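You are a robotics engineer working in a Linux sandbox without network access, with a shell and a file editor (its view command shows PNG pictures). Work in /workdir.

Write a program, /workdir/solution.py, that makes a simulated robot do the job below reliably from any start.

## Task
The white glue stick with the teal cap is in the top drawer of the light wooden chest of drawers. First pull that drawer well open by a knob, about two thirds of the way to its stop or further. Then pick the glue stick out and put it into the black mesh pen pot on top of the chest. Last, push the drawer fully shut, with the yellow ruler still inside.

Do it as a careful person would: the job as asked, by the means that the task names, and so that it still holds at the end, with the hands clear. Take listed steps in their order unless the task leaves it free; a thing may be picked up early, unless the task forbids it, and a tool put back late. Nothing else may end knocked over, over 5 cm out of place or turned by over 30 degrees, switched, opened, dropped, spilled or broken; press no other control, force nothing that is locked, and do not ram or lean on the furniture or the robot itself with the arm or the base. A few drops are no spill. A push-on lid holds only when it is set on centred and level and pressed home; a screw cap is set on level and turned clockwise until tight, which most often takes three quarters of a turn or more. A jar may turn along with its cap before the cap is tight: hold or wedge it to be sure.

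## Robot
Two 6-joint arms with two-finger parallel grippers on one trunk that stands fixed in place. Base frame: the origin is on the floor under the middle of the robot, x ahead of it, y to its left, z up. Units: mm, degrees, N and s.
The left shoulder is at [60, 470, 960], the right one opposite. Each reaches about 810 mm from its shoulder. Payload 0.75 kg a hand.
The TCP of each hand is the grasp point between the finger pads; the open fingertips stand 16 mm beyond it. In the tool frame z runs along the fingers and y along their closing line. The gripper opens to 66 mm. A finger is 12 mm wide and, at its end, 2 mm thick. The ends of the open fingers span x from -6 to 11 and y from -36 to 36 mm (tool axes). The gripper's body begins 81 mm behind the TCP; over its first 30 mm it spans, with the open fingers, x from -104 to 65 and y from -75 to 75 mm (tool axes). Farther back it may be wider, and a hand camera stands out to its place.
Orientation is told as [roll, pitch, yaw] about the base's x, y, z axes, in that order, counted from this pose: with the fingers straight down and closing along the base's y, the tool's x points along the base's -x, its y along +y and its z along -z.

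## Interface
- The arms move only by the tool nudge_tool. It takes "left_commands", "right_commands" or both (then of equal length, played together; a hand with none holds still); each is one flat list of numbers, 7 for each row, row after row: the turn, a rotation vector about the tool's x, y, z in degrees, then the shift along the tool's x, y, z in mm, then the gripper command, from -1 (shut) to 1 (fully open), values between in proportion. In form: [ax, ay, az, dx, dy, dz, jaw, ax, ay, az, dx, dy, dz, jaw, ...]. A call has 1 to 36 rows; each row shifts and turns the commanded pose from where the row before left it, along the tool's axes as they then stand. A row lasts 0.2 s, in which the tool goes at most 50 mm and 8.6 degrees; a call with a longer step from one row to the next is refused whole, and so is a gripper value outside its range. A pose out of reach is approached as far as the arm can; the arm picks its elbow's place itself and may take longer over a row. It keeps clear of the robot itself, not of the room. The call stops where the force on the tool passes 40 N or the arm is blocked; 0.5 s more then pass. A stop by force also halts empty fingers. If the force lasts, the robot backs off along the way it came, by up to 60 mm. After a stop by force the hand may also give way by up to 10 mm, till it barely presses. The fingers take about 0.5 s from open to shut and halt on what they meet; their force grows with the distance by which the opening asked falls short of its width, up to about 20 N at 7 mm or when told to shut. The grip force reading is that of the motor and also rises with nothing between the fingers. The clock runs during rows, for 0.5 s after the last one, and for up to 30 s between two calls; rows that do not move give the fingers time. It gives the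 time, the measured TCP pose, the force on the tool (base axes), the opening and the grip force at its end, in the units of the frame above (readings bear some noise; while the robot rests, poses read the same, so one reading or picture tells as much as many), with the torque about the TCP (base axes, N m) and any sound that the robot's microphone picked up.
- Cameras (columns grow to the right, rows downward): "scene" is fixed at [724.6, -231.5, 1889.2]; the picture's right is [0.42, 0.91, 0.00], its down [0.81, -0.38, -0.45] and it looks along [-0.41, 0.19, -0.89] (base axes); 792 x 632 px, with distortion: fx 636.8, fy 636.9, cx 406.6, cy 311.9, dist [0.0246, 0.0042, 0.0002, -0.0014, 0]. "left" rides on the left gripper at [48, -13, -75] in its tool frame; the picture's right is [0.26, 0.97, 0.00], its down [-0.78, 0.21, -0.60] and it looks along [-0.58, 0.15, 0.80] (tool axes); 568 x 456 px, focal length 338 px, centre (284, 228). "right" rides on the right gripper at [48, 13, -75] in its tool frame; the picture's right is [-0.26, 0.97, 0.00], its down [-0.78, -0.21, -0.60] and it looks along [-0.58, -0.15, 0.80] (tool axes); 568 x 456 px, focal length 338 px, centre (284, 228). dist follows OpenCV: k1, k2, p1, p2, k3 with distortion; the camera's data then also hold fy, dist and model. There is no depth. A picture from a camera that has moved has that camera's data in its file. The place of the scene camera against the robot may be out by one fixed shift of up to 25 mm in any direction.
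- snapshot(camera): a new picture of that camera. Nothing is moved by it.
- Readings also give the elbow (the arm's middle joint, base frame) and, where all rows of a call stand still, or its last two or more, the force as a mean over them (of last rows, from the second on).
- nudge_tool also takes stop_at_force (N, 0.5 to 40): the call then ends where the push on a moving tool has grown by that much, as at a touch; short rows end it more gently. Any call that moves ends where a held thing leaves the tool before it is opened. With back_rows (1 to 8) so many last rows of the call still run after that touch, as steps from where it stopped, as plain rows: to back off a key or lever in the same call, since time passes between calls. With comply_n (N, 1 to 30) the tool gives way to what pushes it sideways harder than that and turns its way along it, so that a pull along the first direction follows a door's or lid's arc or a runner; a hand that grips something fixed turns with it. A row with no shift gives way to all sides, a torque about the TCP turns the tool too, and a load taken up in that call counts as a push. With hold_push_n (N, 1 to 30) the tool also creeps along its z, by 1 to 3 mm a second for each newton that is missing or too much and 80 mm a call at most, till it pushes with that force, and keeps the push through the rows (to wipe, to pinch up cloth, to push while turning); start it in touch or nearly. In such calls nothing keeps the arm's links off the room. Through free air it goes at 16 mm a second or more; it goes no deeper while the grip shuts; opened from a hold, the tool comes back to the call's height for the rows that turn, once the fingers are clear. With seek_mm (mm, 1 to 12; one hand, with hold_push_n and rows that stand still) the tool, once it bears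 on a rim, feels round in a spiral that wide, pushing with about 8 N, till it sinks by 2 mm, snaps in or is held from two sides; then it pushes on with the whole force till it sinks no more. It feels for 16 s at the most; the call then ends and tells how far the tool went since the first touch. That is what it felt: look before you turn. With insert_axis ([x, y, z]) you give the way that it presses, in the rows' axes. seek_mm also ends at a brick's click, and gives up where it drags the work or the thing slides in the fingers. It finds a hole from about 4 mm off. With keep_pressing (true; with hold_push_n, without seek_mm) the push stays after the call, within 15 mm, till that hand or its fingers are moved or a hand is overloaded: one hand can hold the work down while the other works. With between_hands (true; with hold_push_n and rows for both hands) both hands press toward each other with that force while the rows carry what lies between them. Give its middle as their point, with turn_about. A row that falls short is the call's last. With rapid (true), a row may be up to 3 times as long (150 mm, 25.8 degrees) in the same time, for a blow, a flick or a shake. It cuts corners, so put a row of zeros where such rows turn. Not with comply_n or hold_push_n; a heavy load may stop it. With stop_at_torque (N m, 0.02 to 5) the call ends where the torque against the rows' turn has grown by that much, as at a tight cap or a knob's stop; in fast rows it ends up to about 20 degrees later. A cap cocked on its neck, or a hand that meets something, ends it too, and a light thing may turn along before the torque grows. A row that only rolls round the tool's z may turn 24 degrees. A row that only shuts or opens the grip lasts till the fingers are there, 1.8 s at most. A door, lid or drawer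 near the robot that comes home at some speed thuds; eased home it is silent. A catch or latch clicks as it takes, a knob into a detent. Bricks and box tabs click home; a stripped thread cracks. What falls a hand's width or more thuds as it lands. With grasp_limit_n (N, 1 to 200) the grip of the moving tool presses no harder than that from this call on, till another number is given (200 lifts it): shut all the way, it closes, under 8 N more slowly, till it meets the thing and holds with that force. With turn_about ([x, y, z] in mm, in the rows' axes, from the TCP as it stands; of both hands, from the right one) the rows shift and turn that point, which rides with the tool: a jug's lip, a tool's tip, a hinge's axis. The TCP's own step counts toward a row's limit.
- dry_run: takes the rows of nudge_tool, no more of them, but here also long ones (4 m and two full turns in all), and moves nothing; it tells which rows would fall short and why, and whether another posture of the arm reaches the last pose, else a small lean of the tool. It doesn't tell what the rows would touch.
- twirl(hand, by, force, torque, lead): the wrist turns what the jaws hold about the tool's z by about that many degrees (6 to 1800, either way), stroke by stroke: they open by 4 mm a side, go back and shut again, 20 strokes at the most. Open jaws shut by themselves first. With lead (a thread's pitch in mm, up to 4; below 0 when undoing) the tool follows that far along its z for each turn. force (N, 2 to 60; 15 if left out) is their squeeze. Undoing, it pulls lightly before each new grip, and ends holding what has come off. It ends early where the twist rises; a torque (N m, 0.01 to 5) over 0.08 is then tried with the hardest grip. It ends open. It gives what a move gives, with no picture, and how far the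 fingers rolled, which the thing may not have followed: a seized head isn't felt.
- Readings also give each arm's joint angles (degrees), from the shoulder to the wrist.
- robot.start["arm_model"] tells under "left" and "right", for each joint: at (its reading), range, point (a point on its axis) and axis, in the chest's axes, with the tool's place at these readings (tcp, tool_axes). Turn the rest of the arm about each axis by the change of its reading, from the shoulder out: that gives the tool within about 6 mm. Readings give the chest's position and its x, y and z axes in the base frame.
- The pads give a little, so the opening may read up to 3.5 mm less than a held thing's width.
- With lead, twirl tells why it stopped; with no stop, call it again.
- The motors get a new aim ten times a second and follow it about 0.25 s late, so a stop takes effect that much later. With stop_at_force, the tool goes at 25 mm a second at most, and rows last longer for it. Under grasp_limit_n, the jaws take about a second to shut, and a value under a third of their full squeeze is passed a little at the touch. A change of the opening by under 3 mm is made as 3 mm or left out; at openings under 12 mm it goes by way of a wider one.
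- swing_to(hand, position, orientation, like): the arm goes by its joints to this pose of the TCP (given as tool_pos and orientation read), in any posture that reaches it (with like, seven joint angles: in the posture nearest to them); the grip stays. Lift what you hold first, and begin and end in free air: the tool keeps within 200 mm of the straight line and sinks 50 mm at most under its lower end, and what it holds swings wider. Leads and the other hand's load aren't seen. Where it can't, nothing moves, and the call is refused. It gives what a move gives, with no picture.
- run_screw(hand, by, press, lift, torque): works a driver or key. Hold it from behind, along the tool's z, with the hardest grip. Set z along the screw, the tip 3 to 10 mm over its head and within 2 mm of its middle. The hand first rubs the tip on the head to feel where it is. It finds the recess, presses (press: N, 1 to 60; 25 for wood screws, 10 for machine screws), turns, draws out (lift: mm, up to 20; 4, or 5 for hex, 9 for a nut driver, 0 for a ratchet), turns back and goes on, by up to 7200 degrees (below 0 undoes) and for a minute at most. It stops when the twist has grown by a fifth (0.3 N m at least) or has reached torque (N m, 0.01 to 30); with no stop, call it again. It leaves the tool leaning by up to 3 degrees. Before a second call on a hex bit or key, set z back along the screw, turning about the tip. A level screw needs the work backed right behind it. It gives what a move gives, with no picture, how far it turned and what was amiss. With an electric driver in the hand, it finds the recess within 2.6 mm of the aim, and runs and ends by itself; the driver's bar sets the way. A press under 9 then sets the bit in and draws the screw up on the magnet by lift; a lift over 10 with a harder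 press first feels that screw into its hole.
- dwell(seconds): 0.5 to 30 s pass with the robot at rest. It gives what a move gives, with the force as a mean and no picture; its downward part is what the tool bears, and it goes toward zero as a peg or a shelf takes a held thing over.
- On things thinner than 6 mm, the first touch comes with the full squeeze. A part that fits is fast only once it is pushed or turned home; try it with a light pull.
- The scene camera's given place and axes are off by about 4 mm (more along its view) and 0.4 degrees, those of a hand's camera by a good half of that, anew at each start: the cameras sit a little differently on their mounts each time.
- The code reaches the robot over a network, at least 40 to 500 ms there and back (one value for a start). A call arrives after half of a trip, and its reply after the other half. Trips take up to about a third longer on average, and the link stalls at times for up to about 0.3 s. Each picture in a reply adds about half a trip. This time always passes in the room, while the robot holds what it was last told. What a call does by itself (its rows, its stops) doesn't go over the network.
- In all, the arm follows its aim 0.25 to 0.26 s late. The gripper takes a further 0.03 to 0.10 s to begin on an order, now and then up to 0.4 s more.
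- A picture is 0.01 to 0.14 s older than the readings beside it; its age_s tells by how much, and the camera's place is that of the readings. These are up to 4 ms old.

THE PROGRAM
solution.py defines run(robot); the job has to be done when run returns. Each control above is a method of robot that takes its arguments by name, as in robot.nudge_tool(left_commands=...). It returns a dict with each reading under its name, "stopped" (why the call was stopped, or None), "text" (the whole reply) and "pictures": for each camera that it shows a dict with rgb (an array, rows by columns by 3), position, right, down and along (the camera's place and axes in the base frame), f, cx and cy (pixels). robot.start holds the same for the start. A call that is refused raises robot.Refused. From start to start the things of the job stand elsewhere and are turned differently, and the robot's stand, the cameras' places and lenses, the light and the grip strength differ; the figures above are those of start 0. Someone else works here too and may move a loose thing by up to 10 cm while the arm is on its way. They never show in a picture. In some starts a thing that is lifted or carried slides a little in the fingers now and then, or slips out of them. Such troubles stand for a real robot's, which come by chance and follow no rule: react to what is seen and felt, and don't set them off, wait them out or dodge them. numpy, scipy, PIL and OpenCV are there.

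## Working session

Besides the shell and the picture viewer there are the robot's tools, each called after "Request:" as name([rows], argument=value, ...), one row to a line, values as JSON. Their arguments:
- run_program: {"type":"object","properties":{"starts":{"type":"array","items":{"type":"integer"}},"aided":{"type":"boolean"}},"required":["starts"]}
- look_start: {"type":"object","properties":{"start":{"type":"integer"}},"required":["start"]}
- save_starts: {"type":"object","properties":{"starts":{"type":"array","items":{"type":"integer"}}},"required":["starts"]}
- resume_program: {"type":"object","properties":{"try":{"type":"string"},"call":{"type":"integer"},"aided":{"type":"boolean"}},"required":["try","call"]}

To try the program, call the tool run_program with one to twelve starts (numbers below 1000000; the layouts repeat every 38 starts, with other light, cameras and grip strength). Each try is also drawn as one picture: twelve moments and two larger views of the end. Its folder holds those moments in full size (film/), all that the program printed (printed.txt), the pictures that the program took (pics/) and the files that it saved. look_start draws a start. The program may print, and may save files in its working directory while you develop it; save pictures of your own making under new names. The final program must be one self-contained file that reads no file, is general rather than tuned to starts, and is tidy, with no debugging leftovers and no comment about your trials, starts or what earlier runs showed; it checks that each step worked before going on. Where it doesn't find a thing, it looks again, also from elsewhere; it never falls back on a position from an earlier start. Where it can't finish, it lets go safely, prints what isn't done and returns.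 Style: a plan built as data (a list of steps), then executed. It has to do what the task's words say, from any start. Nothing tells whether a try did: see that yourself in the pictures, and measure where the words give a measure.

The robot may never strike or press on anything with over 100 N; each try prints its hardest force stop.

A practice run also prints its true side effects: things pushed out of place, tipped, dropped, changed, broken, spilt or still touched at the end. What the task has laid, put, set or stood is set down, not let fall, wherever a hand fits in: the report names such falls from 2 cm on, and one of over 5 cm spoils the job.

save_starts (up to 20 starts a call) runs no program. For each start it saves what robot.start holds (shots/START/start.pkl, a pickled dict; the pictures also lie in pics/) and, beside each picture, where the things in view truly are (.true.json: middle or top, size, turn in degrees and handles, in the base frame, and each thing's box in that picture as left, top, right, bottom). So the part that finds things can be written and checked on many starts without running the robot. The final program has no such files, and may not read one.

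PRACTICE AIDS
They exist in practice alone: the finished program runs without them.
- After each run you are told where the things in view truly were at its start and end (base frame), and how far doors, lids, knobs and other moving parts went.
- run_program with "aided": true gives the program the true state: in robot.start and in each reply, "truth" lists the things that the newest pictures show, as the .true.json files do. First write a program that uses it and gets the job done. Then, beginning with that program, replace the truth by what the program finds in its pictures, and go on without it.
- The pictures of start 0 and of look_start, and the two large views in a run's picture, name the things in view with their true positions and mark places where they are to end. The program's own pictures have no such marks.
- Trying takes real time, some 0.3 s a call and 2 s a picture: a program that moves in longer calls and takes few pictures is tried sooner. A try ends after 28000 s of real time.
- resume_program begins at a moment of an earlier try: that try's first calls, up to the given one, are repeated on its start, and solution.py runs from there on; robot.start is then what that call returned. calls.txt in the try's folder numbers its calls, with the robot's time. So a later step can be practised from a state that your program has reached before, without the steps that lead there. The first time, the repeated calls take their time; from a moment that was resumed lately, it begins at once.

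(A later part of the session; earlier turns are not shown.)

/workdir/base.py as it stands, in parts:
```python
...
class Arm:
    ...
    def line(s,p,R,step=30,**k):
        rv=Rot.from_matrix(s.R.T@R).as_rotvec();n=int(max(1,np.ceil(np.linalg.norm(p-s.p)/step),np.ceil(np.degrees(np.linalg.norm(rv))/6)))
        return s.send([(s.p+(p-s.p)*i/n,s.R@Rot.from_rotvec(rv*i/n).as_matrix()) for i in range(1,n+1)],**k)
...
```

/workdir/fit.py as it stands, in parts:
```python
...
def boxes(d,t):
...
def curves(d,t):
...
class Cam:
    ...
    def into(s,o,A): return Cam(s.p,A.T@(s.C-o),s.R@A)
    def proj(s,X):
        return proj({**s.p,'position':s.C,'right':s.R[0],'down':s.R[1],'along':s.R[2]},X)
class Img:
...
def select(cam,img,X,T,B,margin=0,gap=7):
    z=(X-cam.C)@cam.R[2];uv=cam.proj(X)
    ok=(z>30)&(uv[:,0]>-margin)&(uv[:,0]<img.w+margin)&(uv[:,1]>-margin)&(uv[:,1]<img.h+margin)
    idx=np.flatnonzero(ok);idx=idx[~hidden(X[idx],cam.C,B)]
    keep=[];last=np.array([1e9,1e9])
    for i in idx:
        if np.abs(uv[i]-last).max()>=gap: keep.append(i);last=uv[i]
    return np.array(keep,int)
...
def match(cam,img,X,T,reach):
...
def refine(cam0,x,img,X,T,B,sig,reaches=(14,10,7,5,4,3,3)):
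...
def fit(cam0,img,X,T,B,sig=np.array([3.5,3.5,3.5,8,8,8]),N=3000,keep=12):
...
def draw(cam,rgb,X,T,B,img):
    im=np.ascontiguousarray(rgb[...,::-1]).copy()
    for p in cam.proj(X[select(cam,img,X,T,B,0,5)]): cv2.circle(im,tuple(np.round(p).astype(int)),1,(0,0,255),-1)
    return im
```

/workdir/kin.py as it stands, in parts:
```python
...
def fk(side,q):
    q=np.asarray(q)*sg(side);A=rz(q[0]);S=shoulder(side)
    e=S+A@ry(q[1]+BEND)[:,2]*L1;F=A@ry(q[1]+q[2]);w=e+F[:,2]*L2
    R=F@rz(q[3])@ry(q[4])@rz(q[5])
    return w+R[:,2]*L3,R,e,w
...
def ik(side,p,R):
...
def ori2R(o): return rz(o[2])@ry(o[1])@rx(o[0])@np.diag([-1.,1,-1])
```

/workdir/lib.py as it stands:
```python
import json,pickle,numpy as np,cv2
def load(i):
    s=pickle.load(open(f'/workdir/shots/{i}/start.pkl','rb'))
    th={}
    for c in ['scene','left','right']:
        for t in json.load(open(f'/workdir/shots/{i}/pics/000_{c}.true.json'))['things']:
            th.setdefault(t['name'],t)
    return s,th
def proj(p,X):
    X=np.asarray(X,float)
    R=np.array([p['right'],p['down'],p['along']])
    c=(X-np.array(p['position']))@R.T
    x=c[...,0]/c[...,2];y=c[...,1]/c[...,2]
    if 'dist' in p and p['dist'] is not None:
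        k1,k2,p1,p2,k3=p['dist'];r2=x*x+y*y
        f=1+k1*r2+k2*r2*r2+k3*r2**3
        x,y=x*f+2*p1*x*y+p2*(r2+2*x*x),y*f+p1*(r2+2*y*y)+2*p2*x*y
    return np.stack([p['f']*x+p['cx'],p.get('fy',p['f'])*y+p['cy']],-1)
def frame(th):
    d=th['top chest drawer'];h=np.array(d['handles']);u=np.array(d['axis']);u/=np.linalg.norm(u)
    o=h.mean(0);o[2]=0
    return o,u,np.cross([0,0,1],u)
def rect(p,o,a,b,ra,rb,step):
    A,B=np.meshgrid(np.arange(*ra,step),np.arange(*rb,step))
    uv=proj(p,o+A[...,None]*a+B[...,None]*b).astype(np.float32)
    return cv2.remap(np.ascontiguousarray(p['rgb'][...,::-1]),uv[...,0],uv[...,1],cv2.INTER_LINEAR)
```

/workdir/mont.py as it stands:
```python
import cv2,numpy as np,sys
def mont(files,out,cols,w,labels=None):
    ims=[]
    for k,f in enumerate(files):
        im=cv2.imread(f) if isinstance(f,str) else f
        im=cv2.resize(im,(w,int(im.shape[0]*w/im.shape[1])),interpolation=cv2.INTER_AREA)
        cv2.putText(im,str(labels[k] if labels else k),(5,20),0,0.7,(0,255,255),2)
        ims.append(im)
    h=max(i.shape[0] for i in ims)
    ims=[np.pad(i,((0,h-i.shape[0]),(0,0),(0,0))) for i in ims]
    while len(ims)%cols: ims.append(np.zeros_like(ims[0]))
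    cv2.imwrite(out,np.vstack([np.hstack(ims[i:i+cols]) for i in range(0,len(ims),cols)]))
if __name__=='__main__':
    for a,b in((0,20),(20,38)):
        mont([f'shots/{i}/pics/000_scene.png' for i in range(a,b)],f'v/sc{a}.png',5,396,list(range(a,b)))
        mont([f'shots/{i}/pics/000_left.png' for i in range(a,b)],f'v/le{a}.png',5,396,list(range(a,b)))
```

View /workdir/v/a.png

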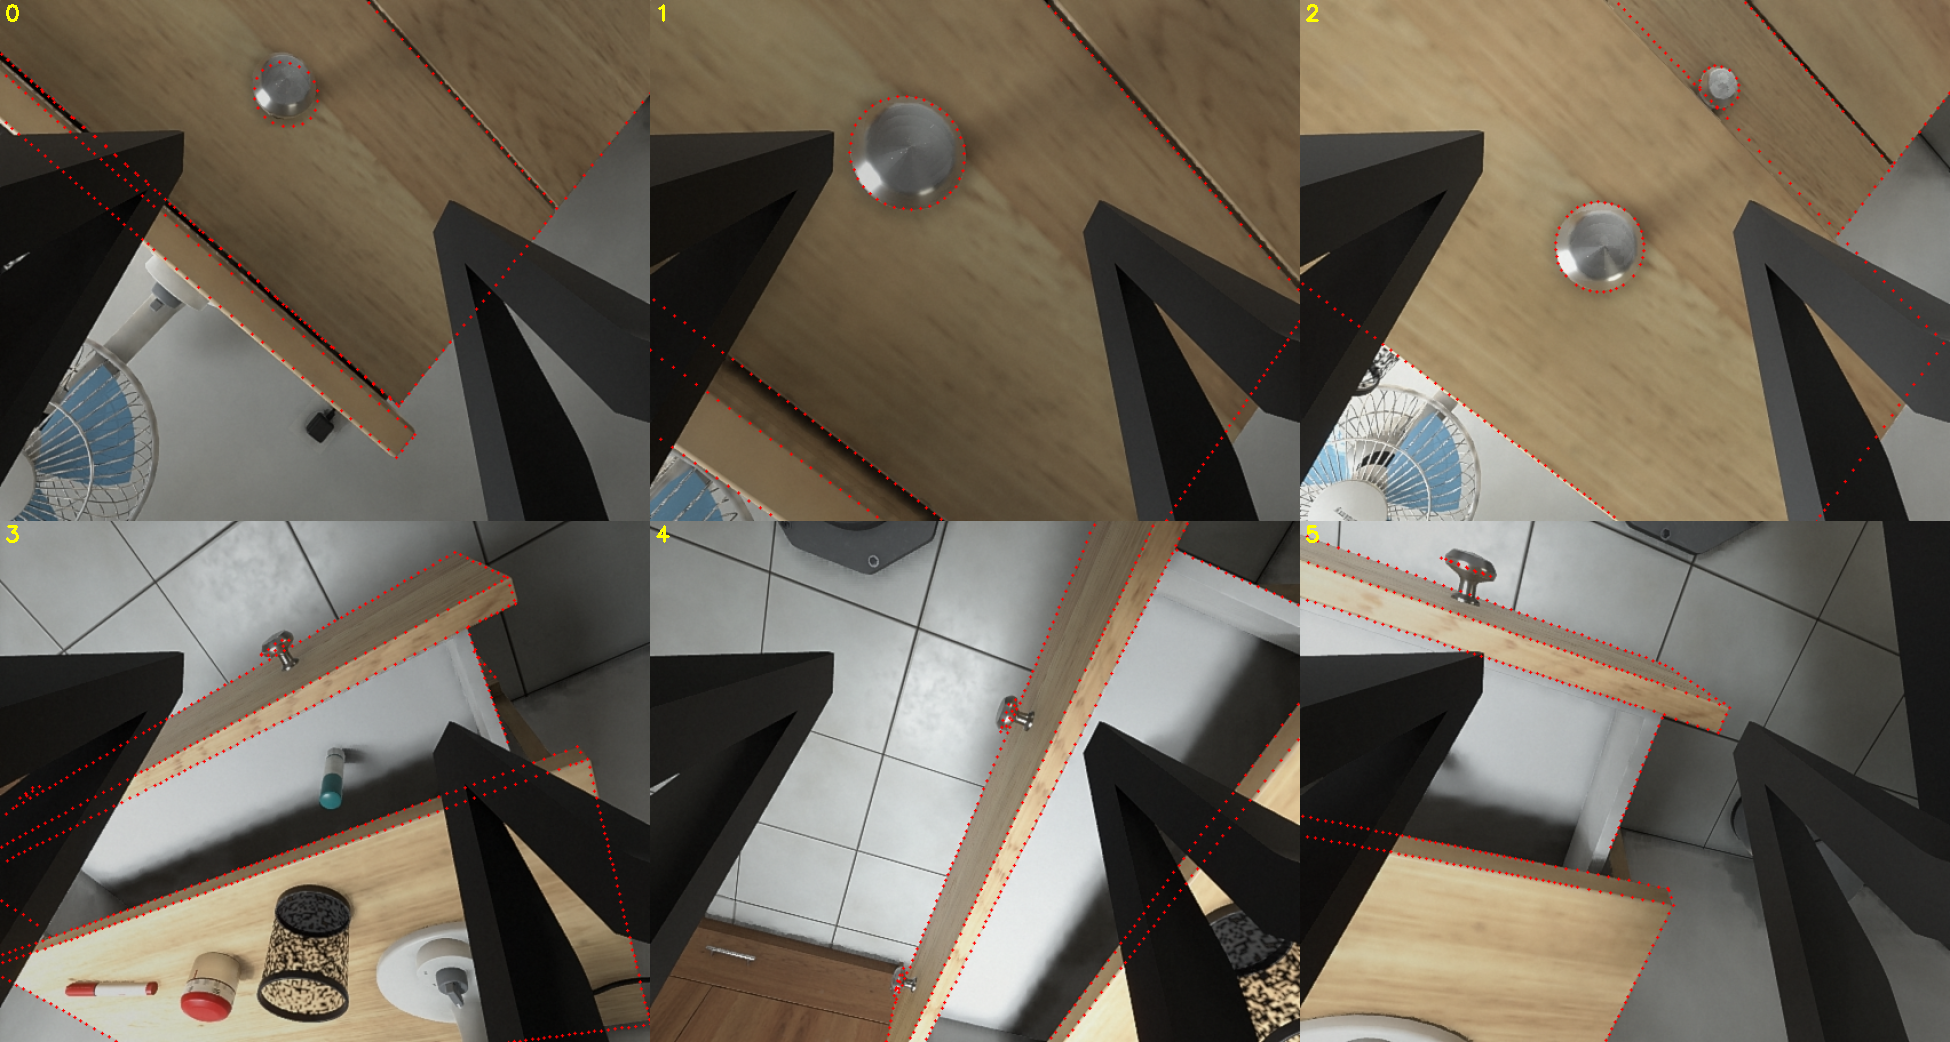

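```bash
cd /workdir; sed -i 's/^D=dict.*/D=dict(top_u=-9,top_back=-459,top_v=400,slab_z=882,face_u=-23,board=18,face_v=387,face_hi=876,face_lo=693,pitch=188,/; s/^       side_v=352.*/       side_v=359,side_t=12,side_hi=835,floor=730,knob_u=0,knob_r=18,knob_v=201,body_v=387)/' fit.py
cat > t7.py <<'E'
from lib import *
from kin import *
from fit import *
np.set_printoptions(suppress=True,linewidth=200)
def mount(side):
    s,th=load(0);p=s['pictures'][side];R=ori2R(s[side+'_orientation']);c=Cam(p)
    return R.T@(c.C-s[side+'_tool_pos']),c.R@R
print(mount('left'),mount('right'))
class JCam(Cam):
    def __init__(s,p,side,o,A,q=None):
        c=Cam(p);s.p=p;m,M=mount.cache[side];R=c.R.T@M;P=c.C-R@m
        sol=ik(side,P,R);s.q=min(sol,key=lambda a:abs(a[3])) if q is None else q
        s.side=side;s.o=o;s.A=A;s.base=c;d=c.into(o,A);s.C,s.R=d.C,d.R;s.P0,s.R0=fk(side,s.q)[:2]
    def moved(s,x):
        P,R=fk(s.side,s.q+x)[:2];Q=R@s.R0.T
        return Cam(s.p,P+Q@(s.base.C-s.P0),s.base.R@Q.T).into(s.o,s.A)
mount.cache={k:mount(k) for k in('left','right')}
sig=np.array([.8,.8,.8,3,2.5,3])
if __name__=='__main__':
  for p,t,o,A,x in pickle.load(open('fits4.pkl','rb')):
    cam=JCam(p,'left',o,A);img=Img(p['rgb']);X,T,_=curves(D,t);B=boxes(D,t)
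    x,sc=fit(cam,img,X,T,B,sig);print(cam.q.round(),x.round(1),round(sc))
  R=[]
  for i in range(38):
    s,th=load(i);o,u,v=frame(th);A=np.column_stack([u,v,[0,0,1]]);c='right' if i==28 else 'left';p=s['pictures'][c]
    cam=JCam(p,c,o,A);x,sc=fit(cam,Img(p['rgb']),*curves(D,0)[:2],boxes(D,0),sig);R.append(x);print(i,x.round(1),round(sc),end=' | ')
  print();print(np.mean(R,0),np.std(R,0))
E
python3 t7.py
```

```text
(array([ 47.42384785, -11.57701296, -74.95339502]), array([[ 0.25586443,  0.96671179,  0.00130434],
       [-0.77557132,  0.2060794 , -0.59667445],
       [-0.57708103,  0.15165616,  0.80248233]])) (array([ 48.27327047,  13.03731196, -74.18766646]), array([[-0.25679605,  0.96646524,  0.00084782],
       [-0.77455831, -0.20528032, -0.59826366],
       [-0.578027  , -0.15428843,  0.80129886]]))
[ 49.   1.  65.  -0. 115.  49.] [-0.2 -0.5  0.   3.3 -1.5  1.2] 116
[ 55.  21.  90. -64.  71. 139.] [-0.1 -0.8  0.3  4.  -0.8 -0.3] 51
[ 55.  36.  97. -73.  63. 162.] [ 0.3 -0.3  0.6  3.9 -0.9  0.7] 109
[ 50.  40.  95. -77.  59. 162.] [ 0.2 -0.4  1.1  3.4 -1.   1.1] 65
[ 45.  44.  91. -80.  56. 162.] [ 0.5  0.5  1.2  1.7 -0.2  2.5] 54
[ 43.  46.  89. -81.  55. 162.] [ 0.4  0.6  1.1  1.5 -0.1  2.6] 48
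[ 43.  49.  83. -79.  55. 158.] [ 0.3  0.5  0.9  1.7 -0.3  2.1] 46
[ 41.  52.  80. -79.  54. 157.] [-0.3 -0.6  0.5  6.  -0.2 -1.5] 29
[ 64.  56.  70. -65.  73. 157.] [ 0.8  0.8  0.5  2.6 -0.2  1.8] 41
[ 69.  55.  70. -63.  77. 157.] [-0.1 -0.2  0.4  3.5 -1.   0.5] 42
[ 69.  38.  61. -60.  90. 134.] [-1.  -0.   0.1  3.2 -1.5  0. ] 72
[ 40.  19.  59.   0. 102.  40.] [-1.4  0.2  0.2  3.7 -2.4 -0.2] 102
[ 44.  42.  25.   1. 125.   4.] [-1.3  0.2  0.   4.  -2.2  0.4] 100
[ 43.  48.  18.   0. 119.   3.] [-1.3 -0.1 -0.1  3.9 -1.8  0.1] 113
[ 31.  26.  59.   9. 103.  81.] [-0.8 -0.1  0.7  3.1 -1.1  0.8] 80
0 [ 1.7  0.4 -0.1 -2.5  0.3  0.1] 66 | 1 [-1.1  0.1  0.2  1.2  1.5  1.4] 43 | 2 [-0.4 -0.  -0.   2.1 -0.5  3.9] 44 | 3 [-0.5  0.  -0.3  1.9  0.7 -1.1] 43 | 4 [-0.2 -0.5  0.   3.3 -1.5  1.2] 116 | 5 [-1.3 -0.3 -0.2  4.8  0.5  0.1] 87 | 6 [ 1.2 -0.   0.  -1.4 -0.7  2.8] 82 | 7 [ 1.6  0.6 -0.  -4.2  1.   0.8] 69 | 8 [-0.4 -0.4  0.   1.2  0.4  2. ] 80 | 9 [-1.5  0.   0.1  0.   2.4 -2.4] 68 | 10 [-0.3 -0.3 -0.   2.4 -0.4  0.7] 85 | 11 [-0.  -1.6 -0.4 -0.8  0.2  1.7] 50 | 12 [ 1.3 -0.3 -0.  -1.8  0.  -3.1] 56 | 13 [ 0.2 -0.7 -0.2  2.   0.7 -1.4] 87 | 14 [ 1.5 -0.3  0.3 -3.1 -0.2  3.1] 56 | 15 [-2.3  0.   0.   3.4  1.9 -2. ] 69 | 16 [ 0.8 -1.1 -0.   3.3 -1.7  2.6] 42 | 17 [-0.3 -0.4 -0.3  1.2  0.5 -1.7] 76 | 18 [ 0.1  0.4  0.1 -0.8  0.6 -0.5] 68 | 19 [ 2.1  0.1  0.1 -3.9 -0.6 -0.2] 63 | 20 [-0.4  0.4  0.1 -0.7  1.  -1.2] 81 | 21 [ 1.  -0.3 -0.1 -0.2 -0.3 -1.9] 58 | 22 [-0.9 -0.6 -0.1  1.9  1.3  1.2] 63 | 23 [ 0.3 -0.1  0.1  1.7 -1.1  1.7] 67 | 24 [-0.1 -0.8 -0.3  3.7  0.6  2.6] 74 | 25 [0.9 0.7 0.5 0.2 2.  0.3] 47 | 26 [ 1.   0.2  0.1 -1.1 -1.2 -3.1] 78 | 27 [ 2.2 -0.2 -0.1 -1.4 -1.   1.5] 66 | 28 [ 0.6 -0.9  0.2 -3.4 -1.  -2.7] 82 | 29 [ 1.6 -0.5  0.  -3.6  0.7  3.3] 54 | 30 [ 1.5  0.6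  0.3 -3.4  0.5 -2.3] 75 | 31 [ 0.8 -0.5 -0.   1.3 -2.1  2.2] 94 | 32 [ 0.9 -0.2  0.  -1.3  0.6 -3.1] 65 | 33 [-1.  -0.2  0.1  2.1  1.2  2.6] 79 | 34 [ 2.1  0.4  0.2 -4.9 -0.2 -2.7] 68 | 35 [ 2.1 -0.4  0.  -3.  -0.9  2.2] 75 | 36 [-0.1 -0.7 -0.3  2.4 -0.5  0.1] 76 | 37 [ 1.6 -0.4 -0.  -1.6 -0.7  2.2] 71 | 
[ 0.42996435 -0.19709652  0.0028082  -0.07616629  0.10277232  0.28735128] [1.11208672 0.475519   0.17646881 2.5293761  1.04234636 2.07403024]
```

```bash
cd /workdir; cat > t8.py <<'E'
from t7 import *
from mont import mont
import itertools
sf={n:(x,o,A) for n,x,o,A,sc in pickle.load(open('startfits.pkl','rb'))}
HB=[[(-7,33,-5),(11,40,16)],[(-7,-40,-5),(11,-33,16)],[(-25,-75,-100),(25,75,-55)],[(-111,-22,-134),(-60,22,-95)],[(40,-25,-95),(66,0,-70)],[(-30,-35,-200),(25,35,-100)]]
def show(p,side,q,xs,o,A,zoom=3.6):
    cam=Cam(p).into(o,A).moved(xs);P,R,e,w=fk(side,q)
    pr=lambda X:cam.proj((X-o)@A)
    c=pr(P-R[:,2]*100);M=np.array([[zoom,0,320-c[0]*zoom],[0,zoom,320-c[1]*zoom]])
    im=cv2.warpAffine((255*(p['rgb'][...,::-1]/255.)**.45).astype(np.uint8),M,(640,640),flags=cv2.INTER_CUBIC)
    for k,b in enumerate(HB):
        C=np.array(list(itertools.product(*zip(*b))),float);uv=((pr(P+C@R.T)-c)*zoom+320).astype(int)
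        for i in range(8):
            for j in(1,2,4):
                if not i&j: cv2.line(im,tuple(uv[i]),tuple(uv[i|j]),[(0,0,255),(0,0,255),(0,255,0),(255,255,0),(0,255,255),(255,0,255)][k],1)
    return im
ims=[]
for i,side in((1,'left'),(28,'right'),(7,'left'),(20,'left'),(2,'left')):
    s,th=load(i);o,u,v=frame(th);A=np.column_stack([u,v,[0,0,1]]);cam=JCam(s['pictures'][side],side,o,A)
    x,sc=fit(cam,Img(s['pictures'][side]['rgb']),*curves(D,0)[:2],boxes(D,0),sig)
    ims.append(show(s['pictures']['scene'],side,cam.q+x,*sf[(i,'scene')]))
L=pickle.load(open('runs/005_start4/probe1.pkl','rb'))
ims.append(show(L[-1]['pictures']['scene'],'left',np.array([43.4,46.5,89.2,-80.8,54.8,162.4])+[.3,0,1,3,-.5,1],*sf[(4,'scene')]))
mont(ims,'v/a.png',3,640)
L=pickle.load(open('runs/006_start4/probe.pkl','rb'))
mont([(255*(r['pictures']['left']['rgb'][...,::-1]/255.)**.5).astype(np.uint8) for r in (L[-5],L[-4],L[-3],L[3])],'v/b.png',2,852)
print([r['read']['left_grip_width'] for r in (L[-5],L[-4],L[-3],L[3])])
E
python3 t8.py
```

```text
(array([ 47.42384785, -11.57701296, -74.95339502]), array([[ 0.25586443,  0.96671179,  0.00130434],
       [-0.77557132,  0.2060794 , -0.59667445],
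       [-0.57708103,  0.15165616,  0.80248233]])) (array([ 48.27327047,  13.03731196, -74.18766646]), array([[-0.25679605,  0.96646524,  0.00084782],
       [-0.77455831, -0.20528032, -0.59826366],
       [-0.578027  , -0.15428843,  0.80129886]]))
[65.9, 42.9, 19.9, 33.1]
```

View /workdir/v/a.png

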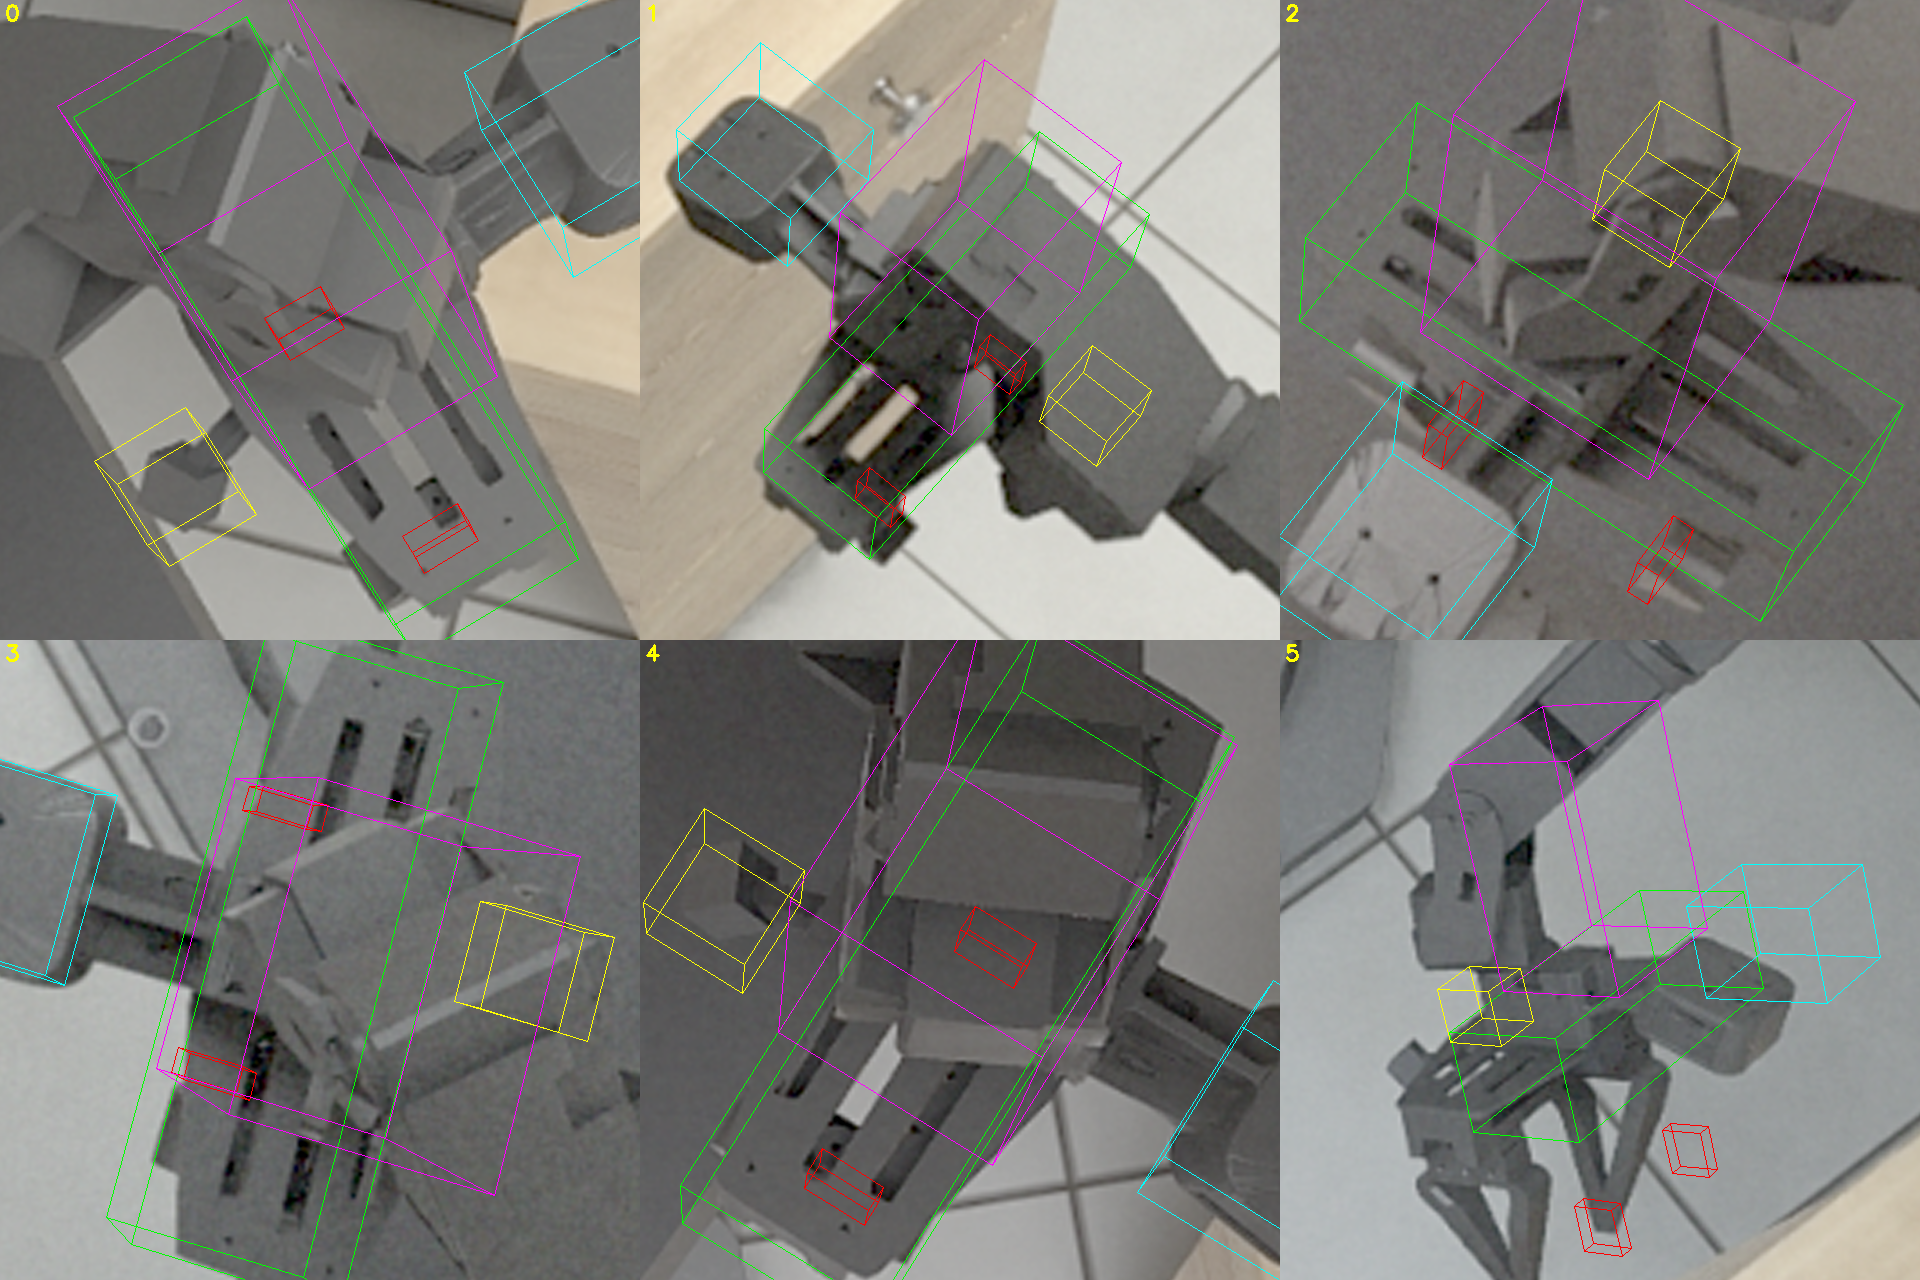

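View /workdir/v/b.png

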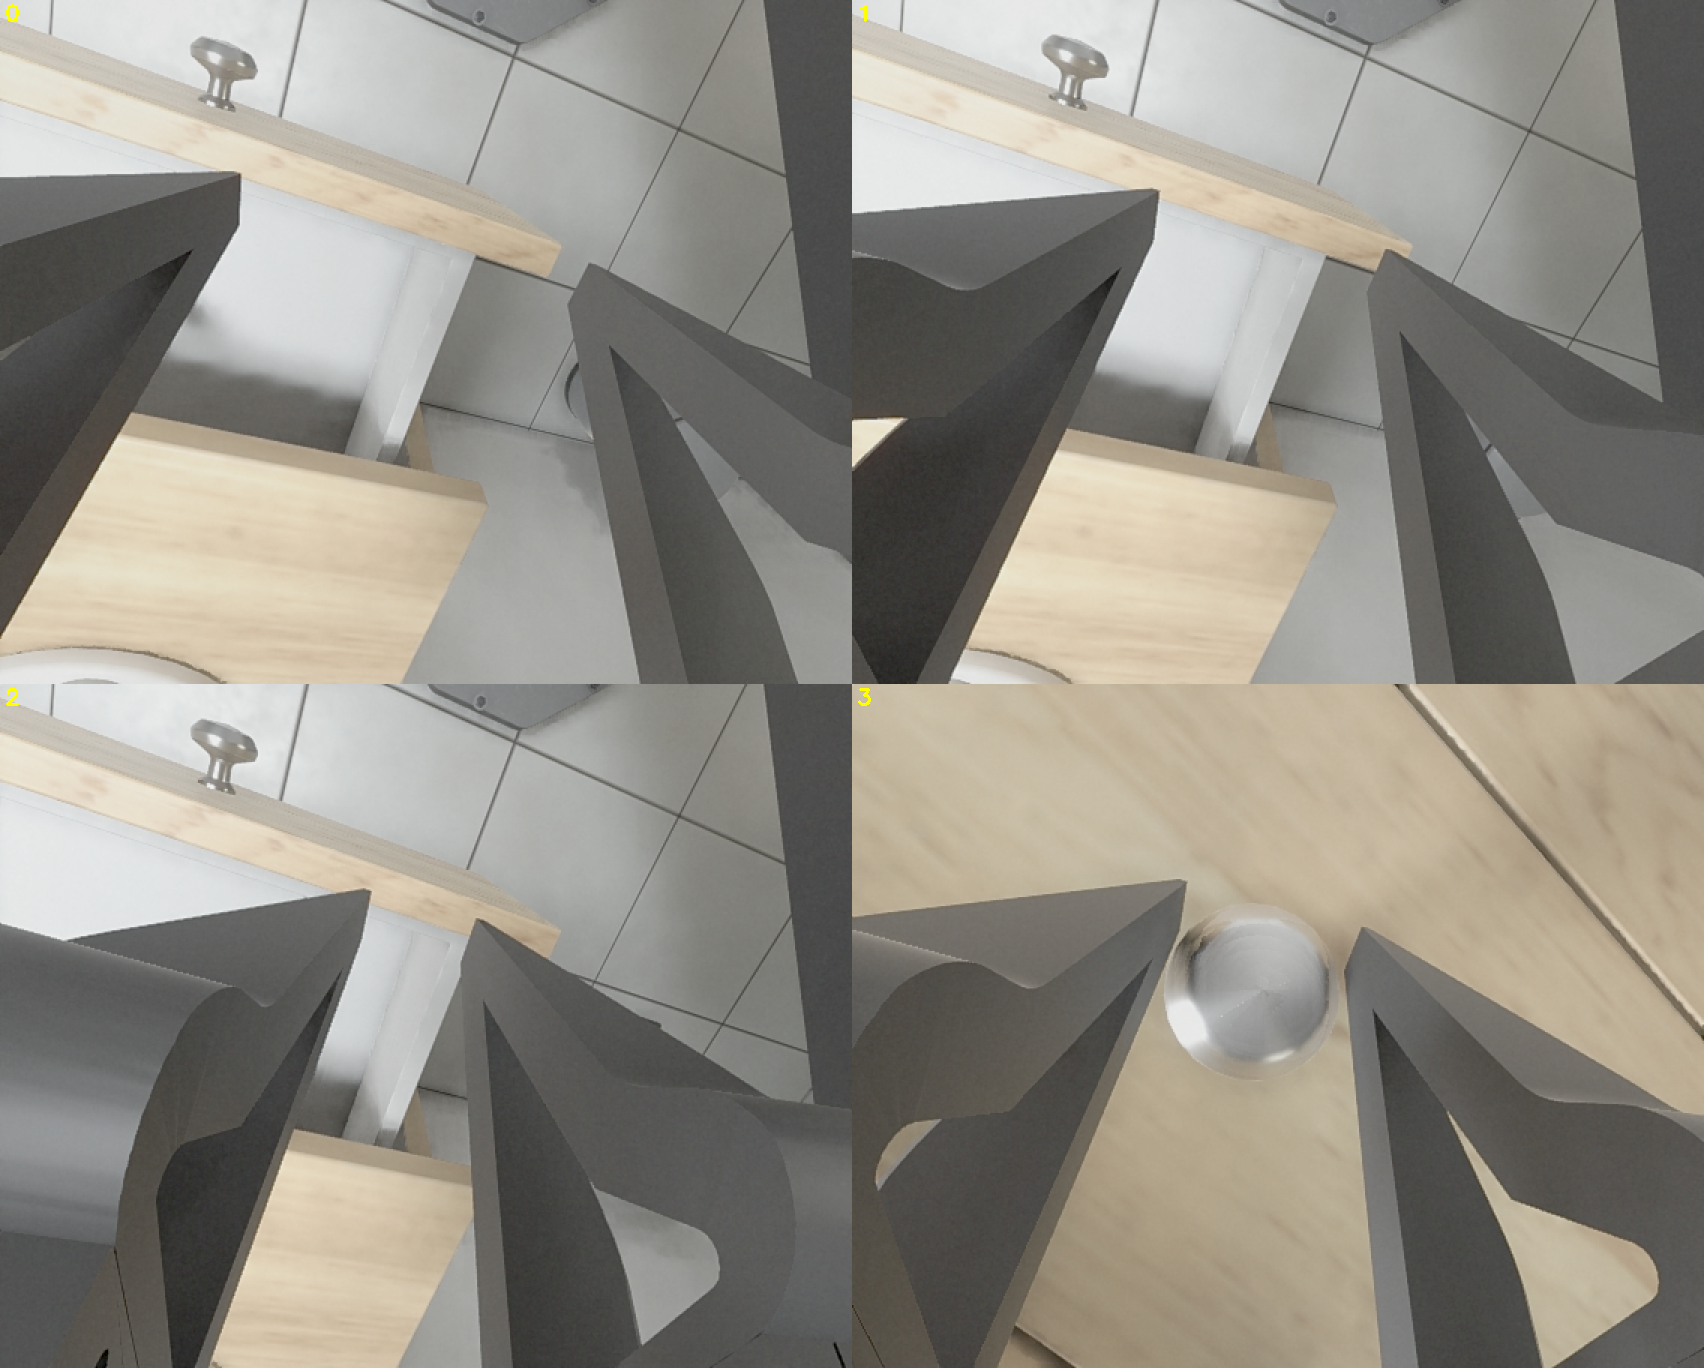

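```bash
cd /workdir; cat > t9.py <<'E'
from lib import *
from kin import *
from fit import *
from mont import mont
np.set_printoptions(suppress=True,linewidth=200)
F=dict(x0=0.,x1=11.5,z=14.,bx=-14.,cx=5.,cy=22.,t=1.5,y=0.)
def fc(d,w):
    S=[]
    for s in(-1,1):
        y=w/2+d['y']
        S+=[np.linspace((d['x0'],s*y,d['z']),(d['x1'],s*y,d['z']),12)[1:-1],np.linspace((d['x0'],s*y,d['z']),(d['x0']+d['bx'],s*y,d['z']-60),60)[1:],
            np.linspace((d['x1'],s*(y+d['t']),d['z']),(d['x1']+d['cx'],s*(y+d['t']+d['cy']),d['z']-35),40)[1:]]
    return np.vstack(S),np.vstack([np.gradient(s,axis=0) for s in S])
B=np.array([[[900,900,900],[901,901,901.]]]);sig=np.array([.25,.25,.25,2.5,2.5,2.5]);V=[];ms=[]
for i in range(38):
    s,th=load(i)
    for c in('left','right'):
        p=s['pictures'][c];cam=Cam(p).into(np.array(s[c+'_tool_pos']),ori2R(s[c+'_orientation']));ms.append(cam.C)
        e=dict(cam=cam,img=Img(p['rgb'],False),p=p,w=s[c+'_grip_width'],name=(i,c));e['x'],sc=fit(cam,e['img'],*fc(F,e['w']),B,sig,1500,5);e['img'].bins=None;V.append(e)
ms=np.array(ms);print(ms[::2].mean(0),ms[::2].std(0),ms[1::2].mean(0),ms[1::2].std(0))
d=dict(F);keys=list(F)
for reach in(10,10,8,8,6,5,4,4,3,3,3,3):
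    H=np.eye(len(keys))*.01;g=np.zeros(len(keys))
    for e in V:
        X,T=fc(d,e['w']);e['x'],e['sc']=refine(e['cam'],e['x'],e['img'],X,T,B,sig,(reach,reach))
        cam=e['cam'].moved(e['x']);i=select(cam,e['img'],X,T,B);m,n,w,off=match(cam,e['img'],X[i],T[i],reach);base=cam.proj(X[i])
        Jx=np.stack([((e['cam'].moved(e['x']+.01*k).proj(X[i])-base)*n).sum(1)/.01 for k in np.eye(6)],1)
        Jd=np.stack([((cam.proj(fc({**d,k:d[k]+.01},e['w'])[0][i])-base)*n).sum(1)/.01 for k in keys],1)
        W=w/(1+(off/(reach/2))**2)
        Hxx=Jx.T@(Jx*W[:,None])+np.diag(1/sig**2);Hxd=Jx.T@(Jd*W[:,None]);gx=Jx.T@(W*off)-e['x']/sig**2
        H+=Jd.T@(Jd*W[:,None])-Hxd.T@np.linalg.solve(Hxx,Hxd);g+=Jd.T@(W*off)-Hxd.T@np.linalg.solve(Hxx,gx)
    for k,dd in zip(keys,np.linalg.solve(H,g)): d[k]+=dd
    print({k:round(float(d[k]),1) for k in keys},round(sum(e['sc'] for e in V)))
xs=np.array([e['x'] for e in V]);print(xs.mean(0).round(2),xs.std(0).round(2));print([round(e['sc']) for e in V]);print(xs[8])
mont([draw(e['cam'].moved(e['x']),(255*(e['p']['rgb']/255.)**.5).astype(np.uint8),*fc(d,e['w']),B,e['img']) for e in sorted(V,key=lambda e:e['sc'])[:3]],'v/a.png',3,568)
E
python3 t9.py
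```

```text
[ 47.60826949 -12.64705711 -74.97007396] [0.80309112 0.79041656 0.14964367] [ 47.63644101  12.68950406 -74.44030655] [0.28441356 0.30224643 0.15733622]
{'x0': -2.6, 'x1': 9.1, 'z': 19.1, 'bx': -12.0, 'cx': 8.9, 'cy': 8.7, 't': -4.5, 'y': 1.4} 3035
{'x0': -9.6, 'x1': 3.9, 'z': 33.0, 'bx': -10.6, 'cx': 8.7, 'cy': 9.3, 't': -6.1, 'y': 6.0} 2584
{'x0': -12.3, 'x1': 2.6, 'z': 37.7, 'bx': -10.4, 'cx': 8.3, 'cy': 10.9, 't': -8.8, 'y': 8.1} 2208
{'x0': -11.9, 'x1': 2.9, 'z': 36.8, 'bx': -10.4, 'cx': 8.2, 'cy': 11.5, 't': -9.1, 'y': 7.8} 2009
{'x0': -11.4, 'x1': 3.3, 'z': 36.0, 'bx': -10.5, 'cx': 8.1, 'cy': 11.8, 't': -9.4, 'y': 7.5} 2158
{'x0': -11.1, 'x1': 3.6, 'z': 35.4, 'bx': -10.5, 'cx': 8.1, 'cy': 12.0, 't': -9.5, 'y': 7.3} 2244
{'x0': -10.6, 'x1': 4.0, 'z': 34.6, 'bx': -10.6, 'cx': 8.0, 'cy': 12.4, 't': -9.7, 'y': 7.0} 2341
{'x0': -10.6, 'x1': 4.1, 'z': 34.5, 'bx': -10.6, 'cx': 7.9, 'cy': 12.7, 't': -10.0, 'y': 6.9} 2364
{'x0': -9.7, 'x1': 4.7, 'z': 32.9, 'bx': -10.7, 'cx': 7.8, 'cy': 12.9, 't': -9.7, 'y': 6.4} 2419
{'x0': -9.3, 'x1': 5.0, 'z': 32.2, 'bx': -10.8, 'cx': 7.7, 'cy': 13.1, 't': -9.5, 'y': 6.1} 2471
{'x0': -9.1, 'x1': 5.1, 'z': 31.8, 'bx': -10.9, 'cx': 7.8, 'cy': 13.0, 't': -9.3, 'y': 6.0} 2501
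{'x0': -9.0, 'x1': 5.1, 'z': 31.6, 'bx': -10.9, 'cx': 7.8, 'cy': 12.9, 't': -9.2, 'y': 5.9} 2519
[-0.02 -0.03  0.    0.07  0.09  0.16] [0.48 0.06 0.29 1.7  1.43 2.21]
[23, 35, 32, 28, 33, 33, 34, 39, 40, 35, 38, 34, 26, 32, 31, 30, 33, 29, 33, 29, 31, 27, 31, 26, 32, 30, 35, 32, 41, 37, 37, 35, 34, 42, 35, 33, 39, 33, 31, 35, 41, 20, 36, 32, 35, 39, 25, 27, 28, 41, 40, 31, 40, 28, 33, 34, 29, 39, 29, 37, 38, 30, 37, 30, 32, 23, 39, 35, 36, 35, 32, 36, 36, 31, 32, 30]
[ 0.55754393  0.0188366  -0.38134845 -2.33605633  2.06837046  2.52263684]
```

View /workdir/v/a.png

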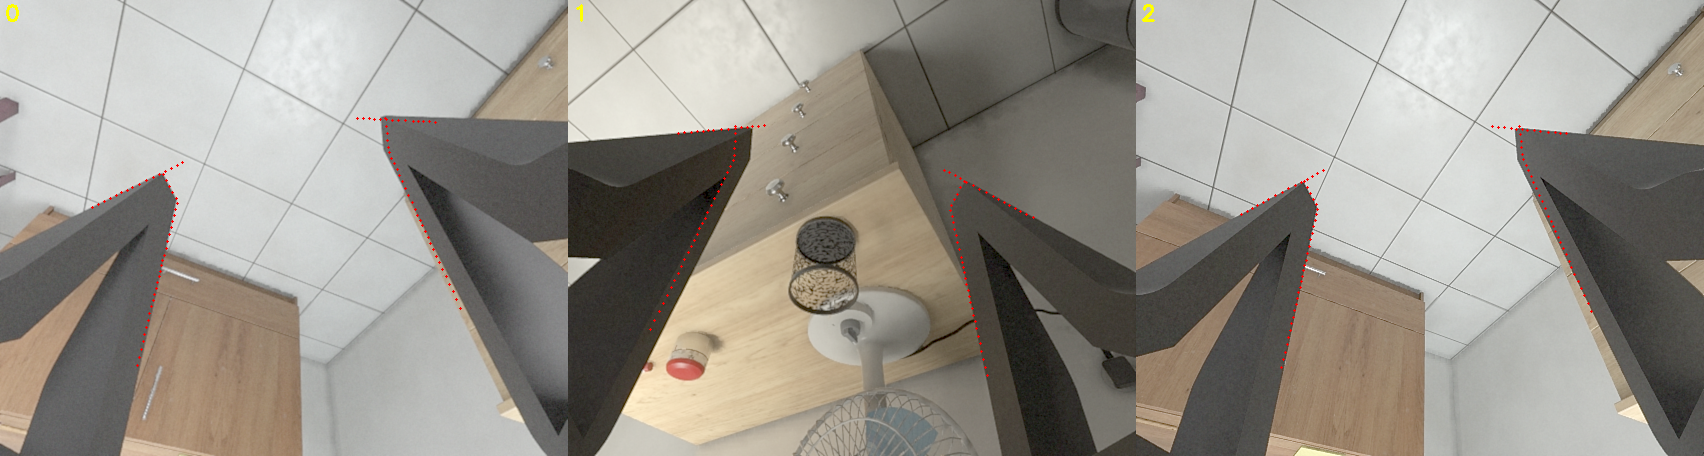

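```bash
cd /workdir; python3 - <<'E'
s=open('t9.py').read()
s=s.replace("F=dict(x0=0.,x1=11.5,z=14.,bx=-14.,cx=5.,cy=22.,t=1.5,y=0.)","F=dict(x0=-.5,x1=11,z=15.,bx=-12.,cx=11.,cy=11.,t=.5,y=0.)")
s=s.replace("keys=list(F)","keys=list(F)[:-1]")
s=s.replace("ms.append(cam.C)","ms.append(cam.C);Rs.append(cam.R);cam.C=np.array([47.6,-12.7 if c=='left' else 12.7,-74.7])").replace("ms=[]","ms=[];Rs=[]")
s=s.replace("d=dict(F);","Rs=np.array(Rs);print(Rs[::2].mean(0),Rs[1::2].mean(0),Rs[::2].std(0).max());d=dict(F);")
s=s.replace("(10,10,8,8,6,5,4,4,3,3,3,3)","(10,8,6,5,4,3,3,3)").replace("e['x'],e['sc']=refine(e['cam'],e['x'],e['img'],X,T,B,sig,(reach,reach))","e['x'],e['sc']=max((refine(e['cam'],x0,e['img'],X,T,B,sig,rr) for x0,rr in((e['x'],(reach,reach)),(e['x']*0,(20,14,10,7,reach,reach)))),key=lambda a:a[1])")
open('t9.py','w').write(s)
E
python3 t9.py
```

```text
[ 47.60826949 -12.64705711 -74.97007396] [0.80309112 0.79041656 0.14964367] [ 47.63644101  12.68950406 -74.44030655] [0.28441356 0.30224643 0.15733622]
[[ 0.25600671  0.96667412 -0.00021288]
 [-0.77581682  0.20533009 -0.59661246]
 [-0.5766864   0.1529021   0.80252854]] [[-0.25596563  0.96668495 -0.00021239]
 [-0.77578854 -0.20554997 -0.59657341]
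 [-0.57674237 -0.15253759  0.80255743]] 0.000975302649667267
{'x0': -1.5, 'x1': 10.1, 'z': 14.9, 'bx': -10.7, 'cx': 9.0, 'cy': 8.4, 't': -3.6} 1754
{'x0': -0.9, 'x1': 10.6, 'z': 16.8, 'bx': -10.4, 'cx': 8.8, 'cy': 8.8, 't': -5.2} 2684
{'x0': -0.9, 'x1': 10.9, 'z': 16.6, 'bx': -10.3, 'cx': 8.7, 'cy': 9.5, 't': -6.2} 2567
{'x0': -0.8, 'x1': 11.0, 'z': 16.6, 'bx': -10.4, 'cx': 8.6, 'cy': 9.8, 't': -6.5} 2610
{'x0': -0.8, 'x1': 11.0, 'z': 16.4, 'bx': -10.5, 'cx': 8.6, 'cy': 9.9, 't': -6.5} 2728
{'x0': -0.6, 'x1': 11.1, 'z': 16.2, 'bx': -10.7, 'cx': 8.4, 'cy': 10.3, 't': -6.5} 2801
{'x0': -0.6, 'x1': 11.1, 'z': 16.2, 'bx': -10.8, 'cx': 8.3, 'cy': 10.6, 't': -6.6} 2849
{'x0': -0.5, 'x1': 11.1, 'z': 16.2, 'bx': -10.9, 'cx': 8.3, 'cy': 10.7, 't': -6.6} 2865
[-0.   -0.04 -0.01  0.07  0.2   0.27] [0.55 0.06 0.32 1.49 2.23 1.99]
[30, 40, 40, 32, 37, 36, 41, 46, 47, 41, 45, 41, 33, 36, 32, 34, 43, 29, 39, 34, 38, 33, 37, 31, 39, 34, 42, 33, 48, 44, 43, 41, 39, 16, 42, 34, 44, 36, 35, 42, 49, 29, 42, 37, 40, 20, 32, 28, 34, 48, 46, 37, 45, 19, 39, 39, 35, 44, 24, 43, 44, 35, 44, 34, 39, 33, 46, 39, 40, 41, 39, 44, 41, 39, 37, 34]
[ 0.61588254  0.03432575 -0.47819974 -2.2764074   4.94934968  2.68168283]
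```

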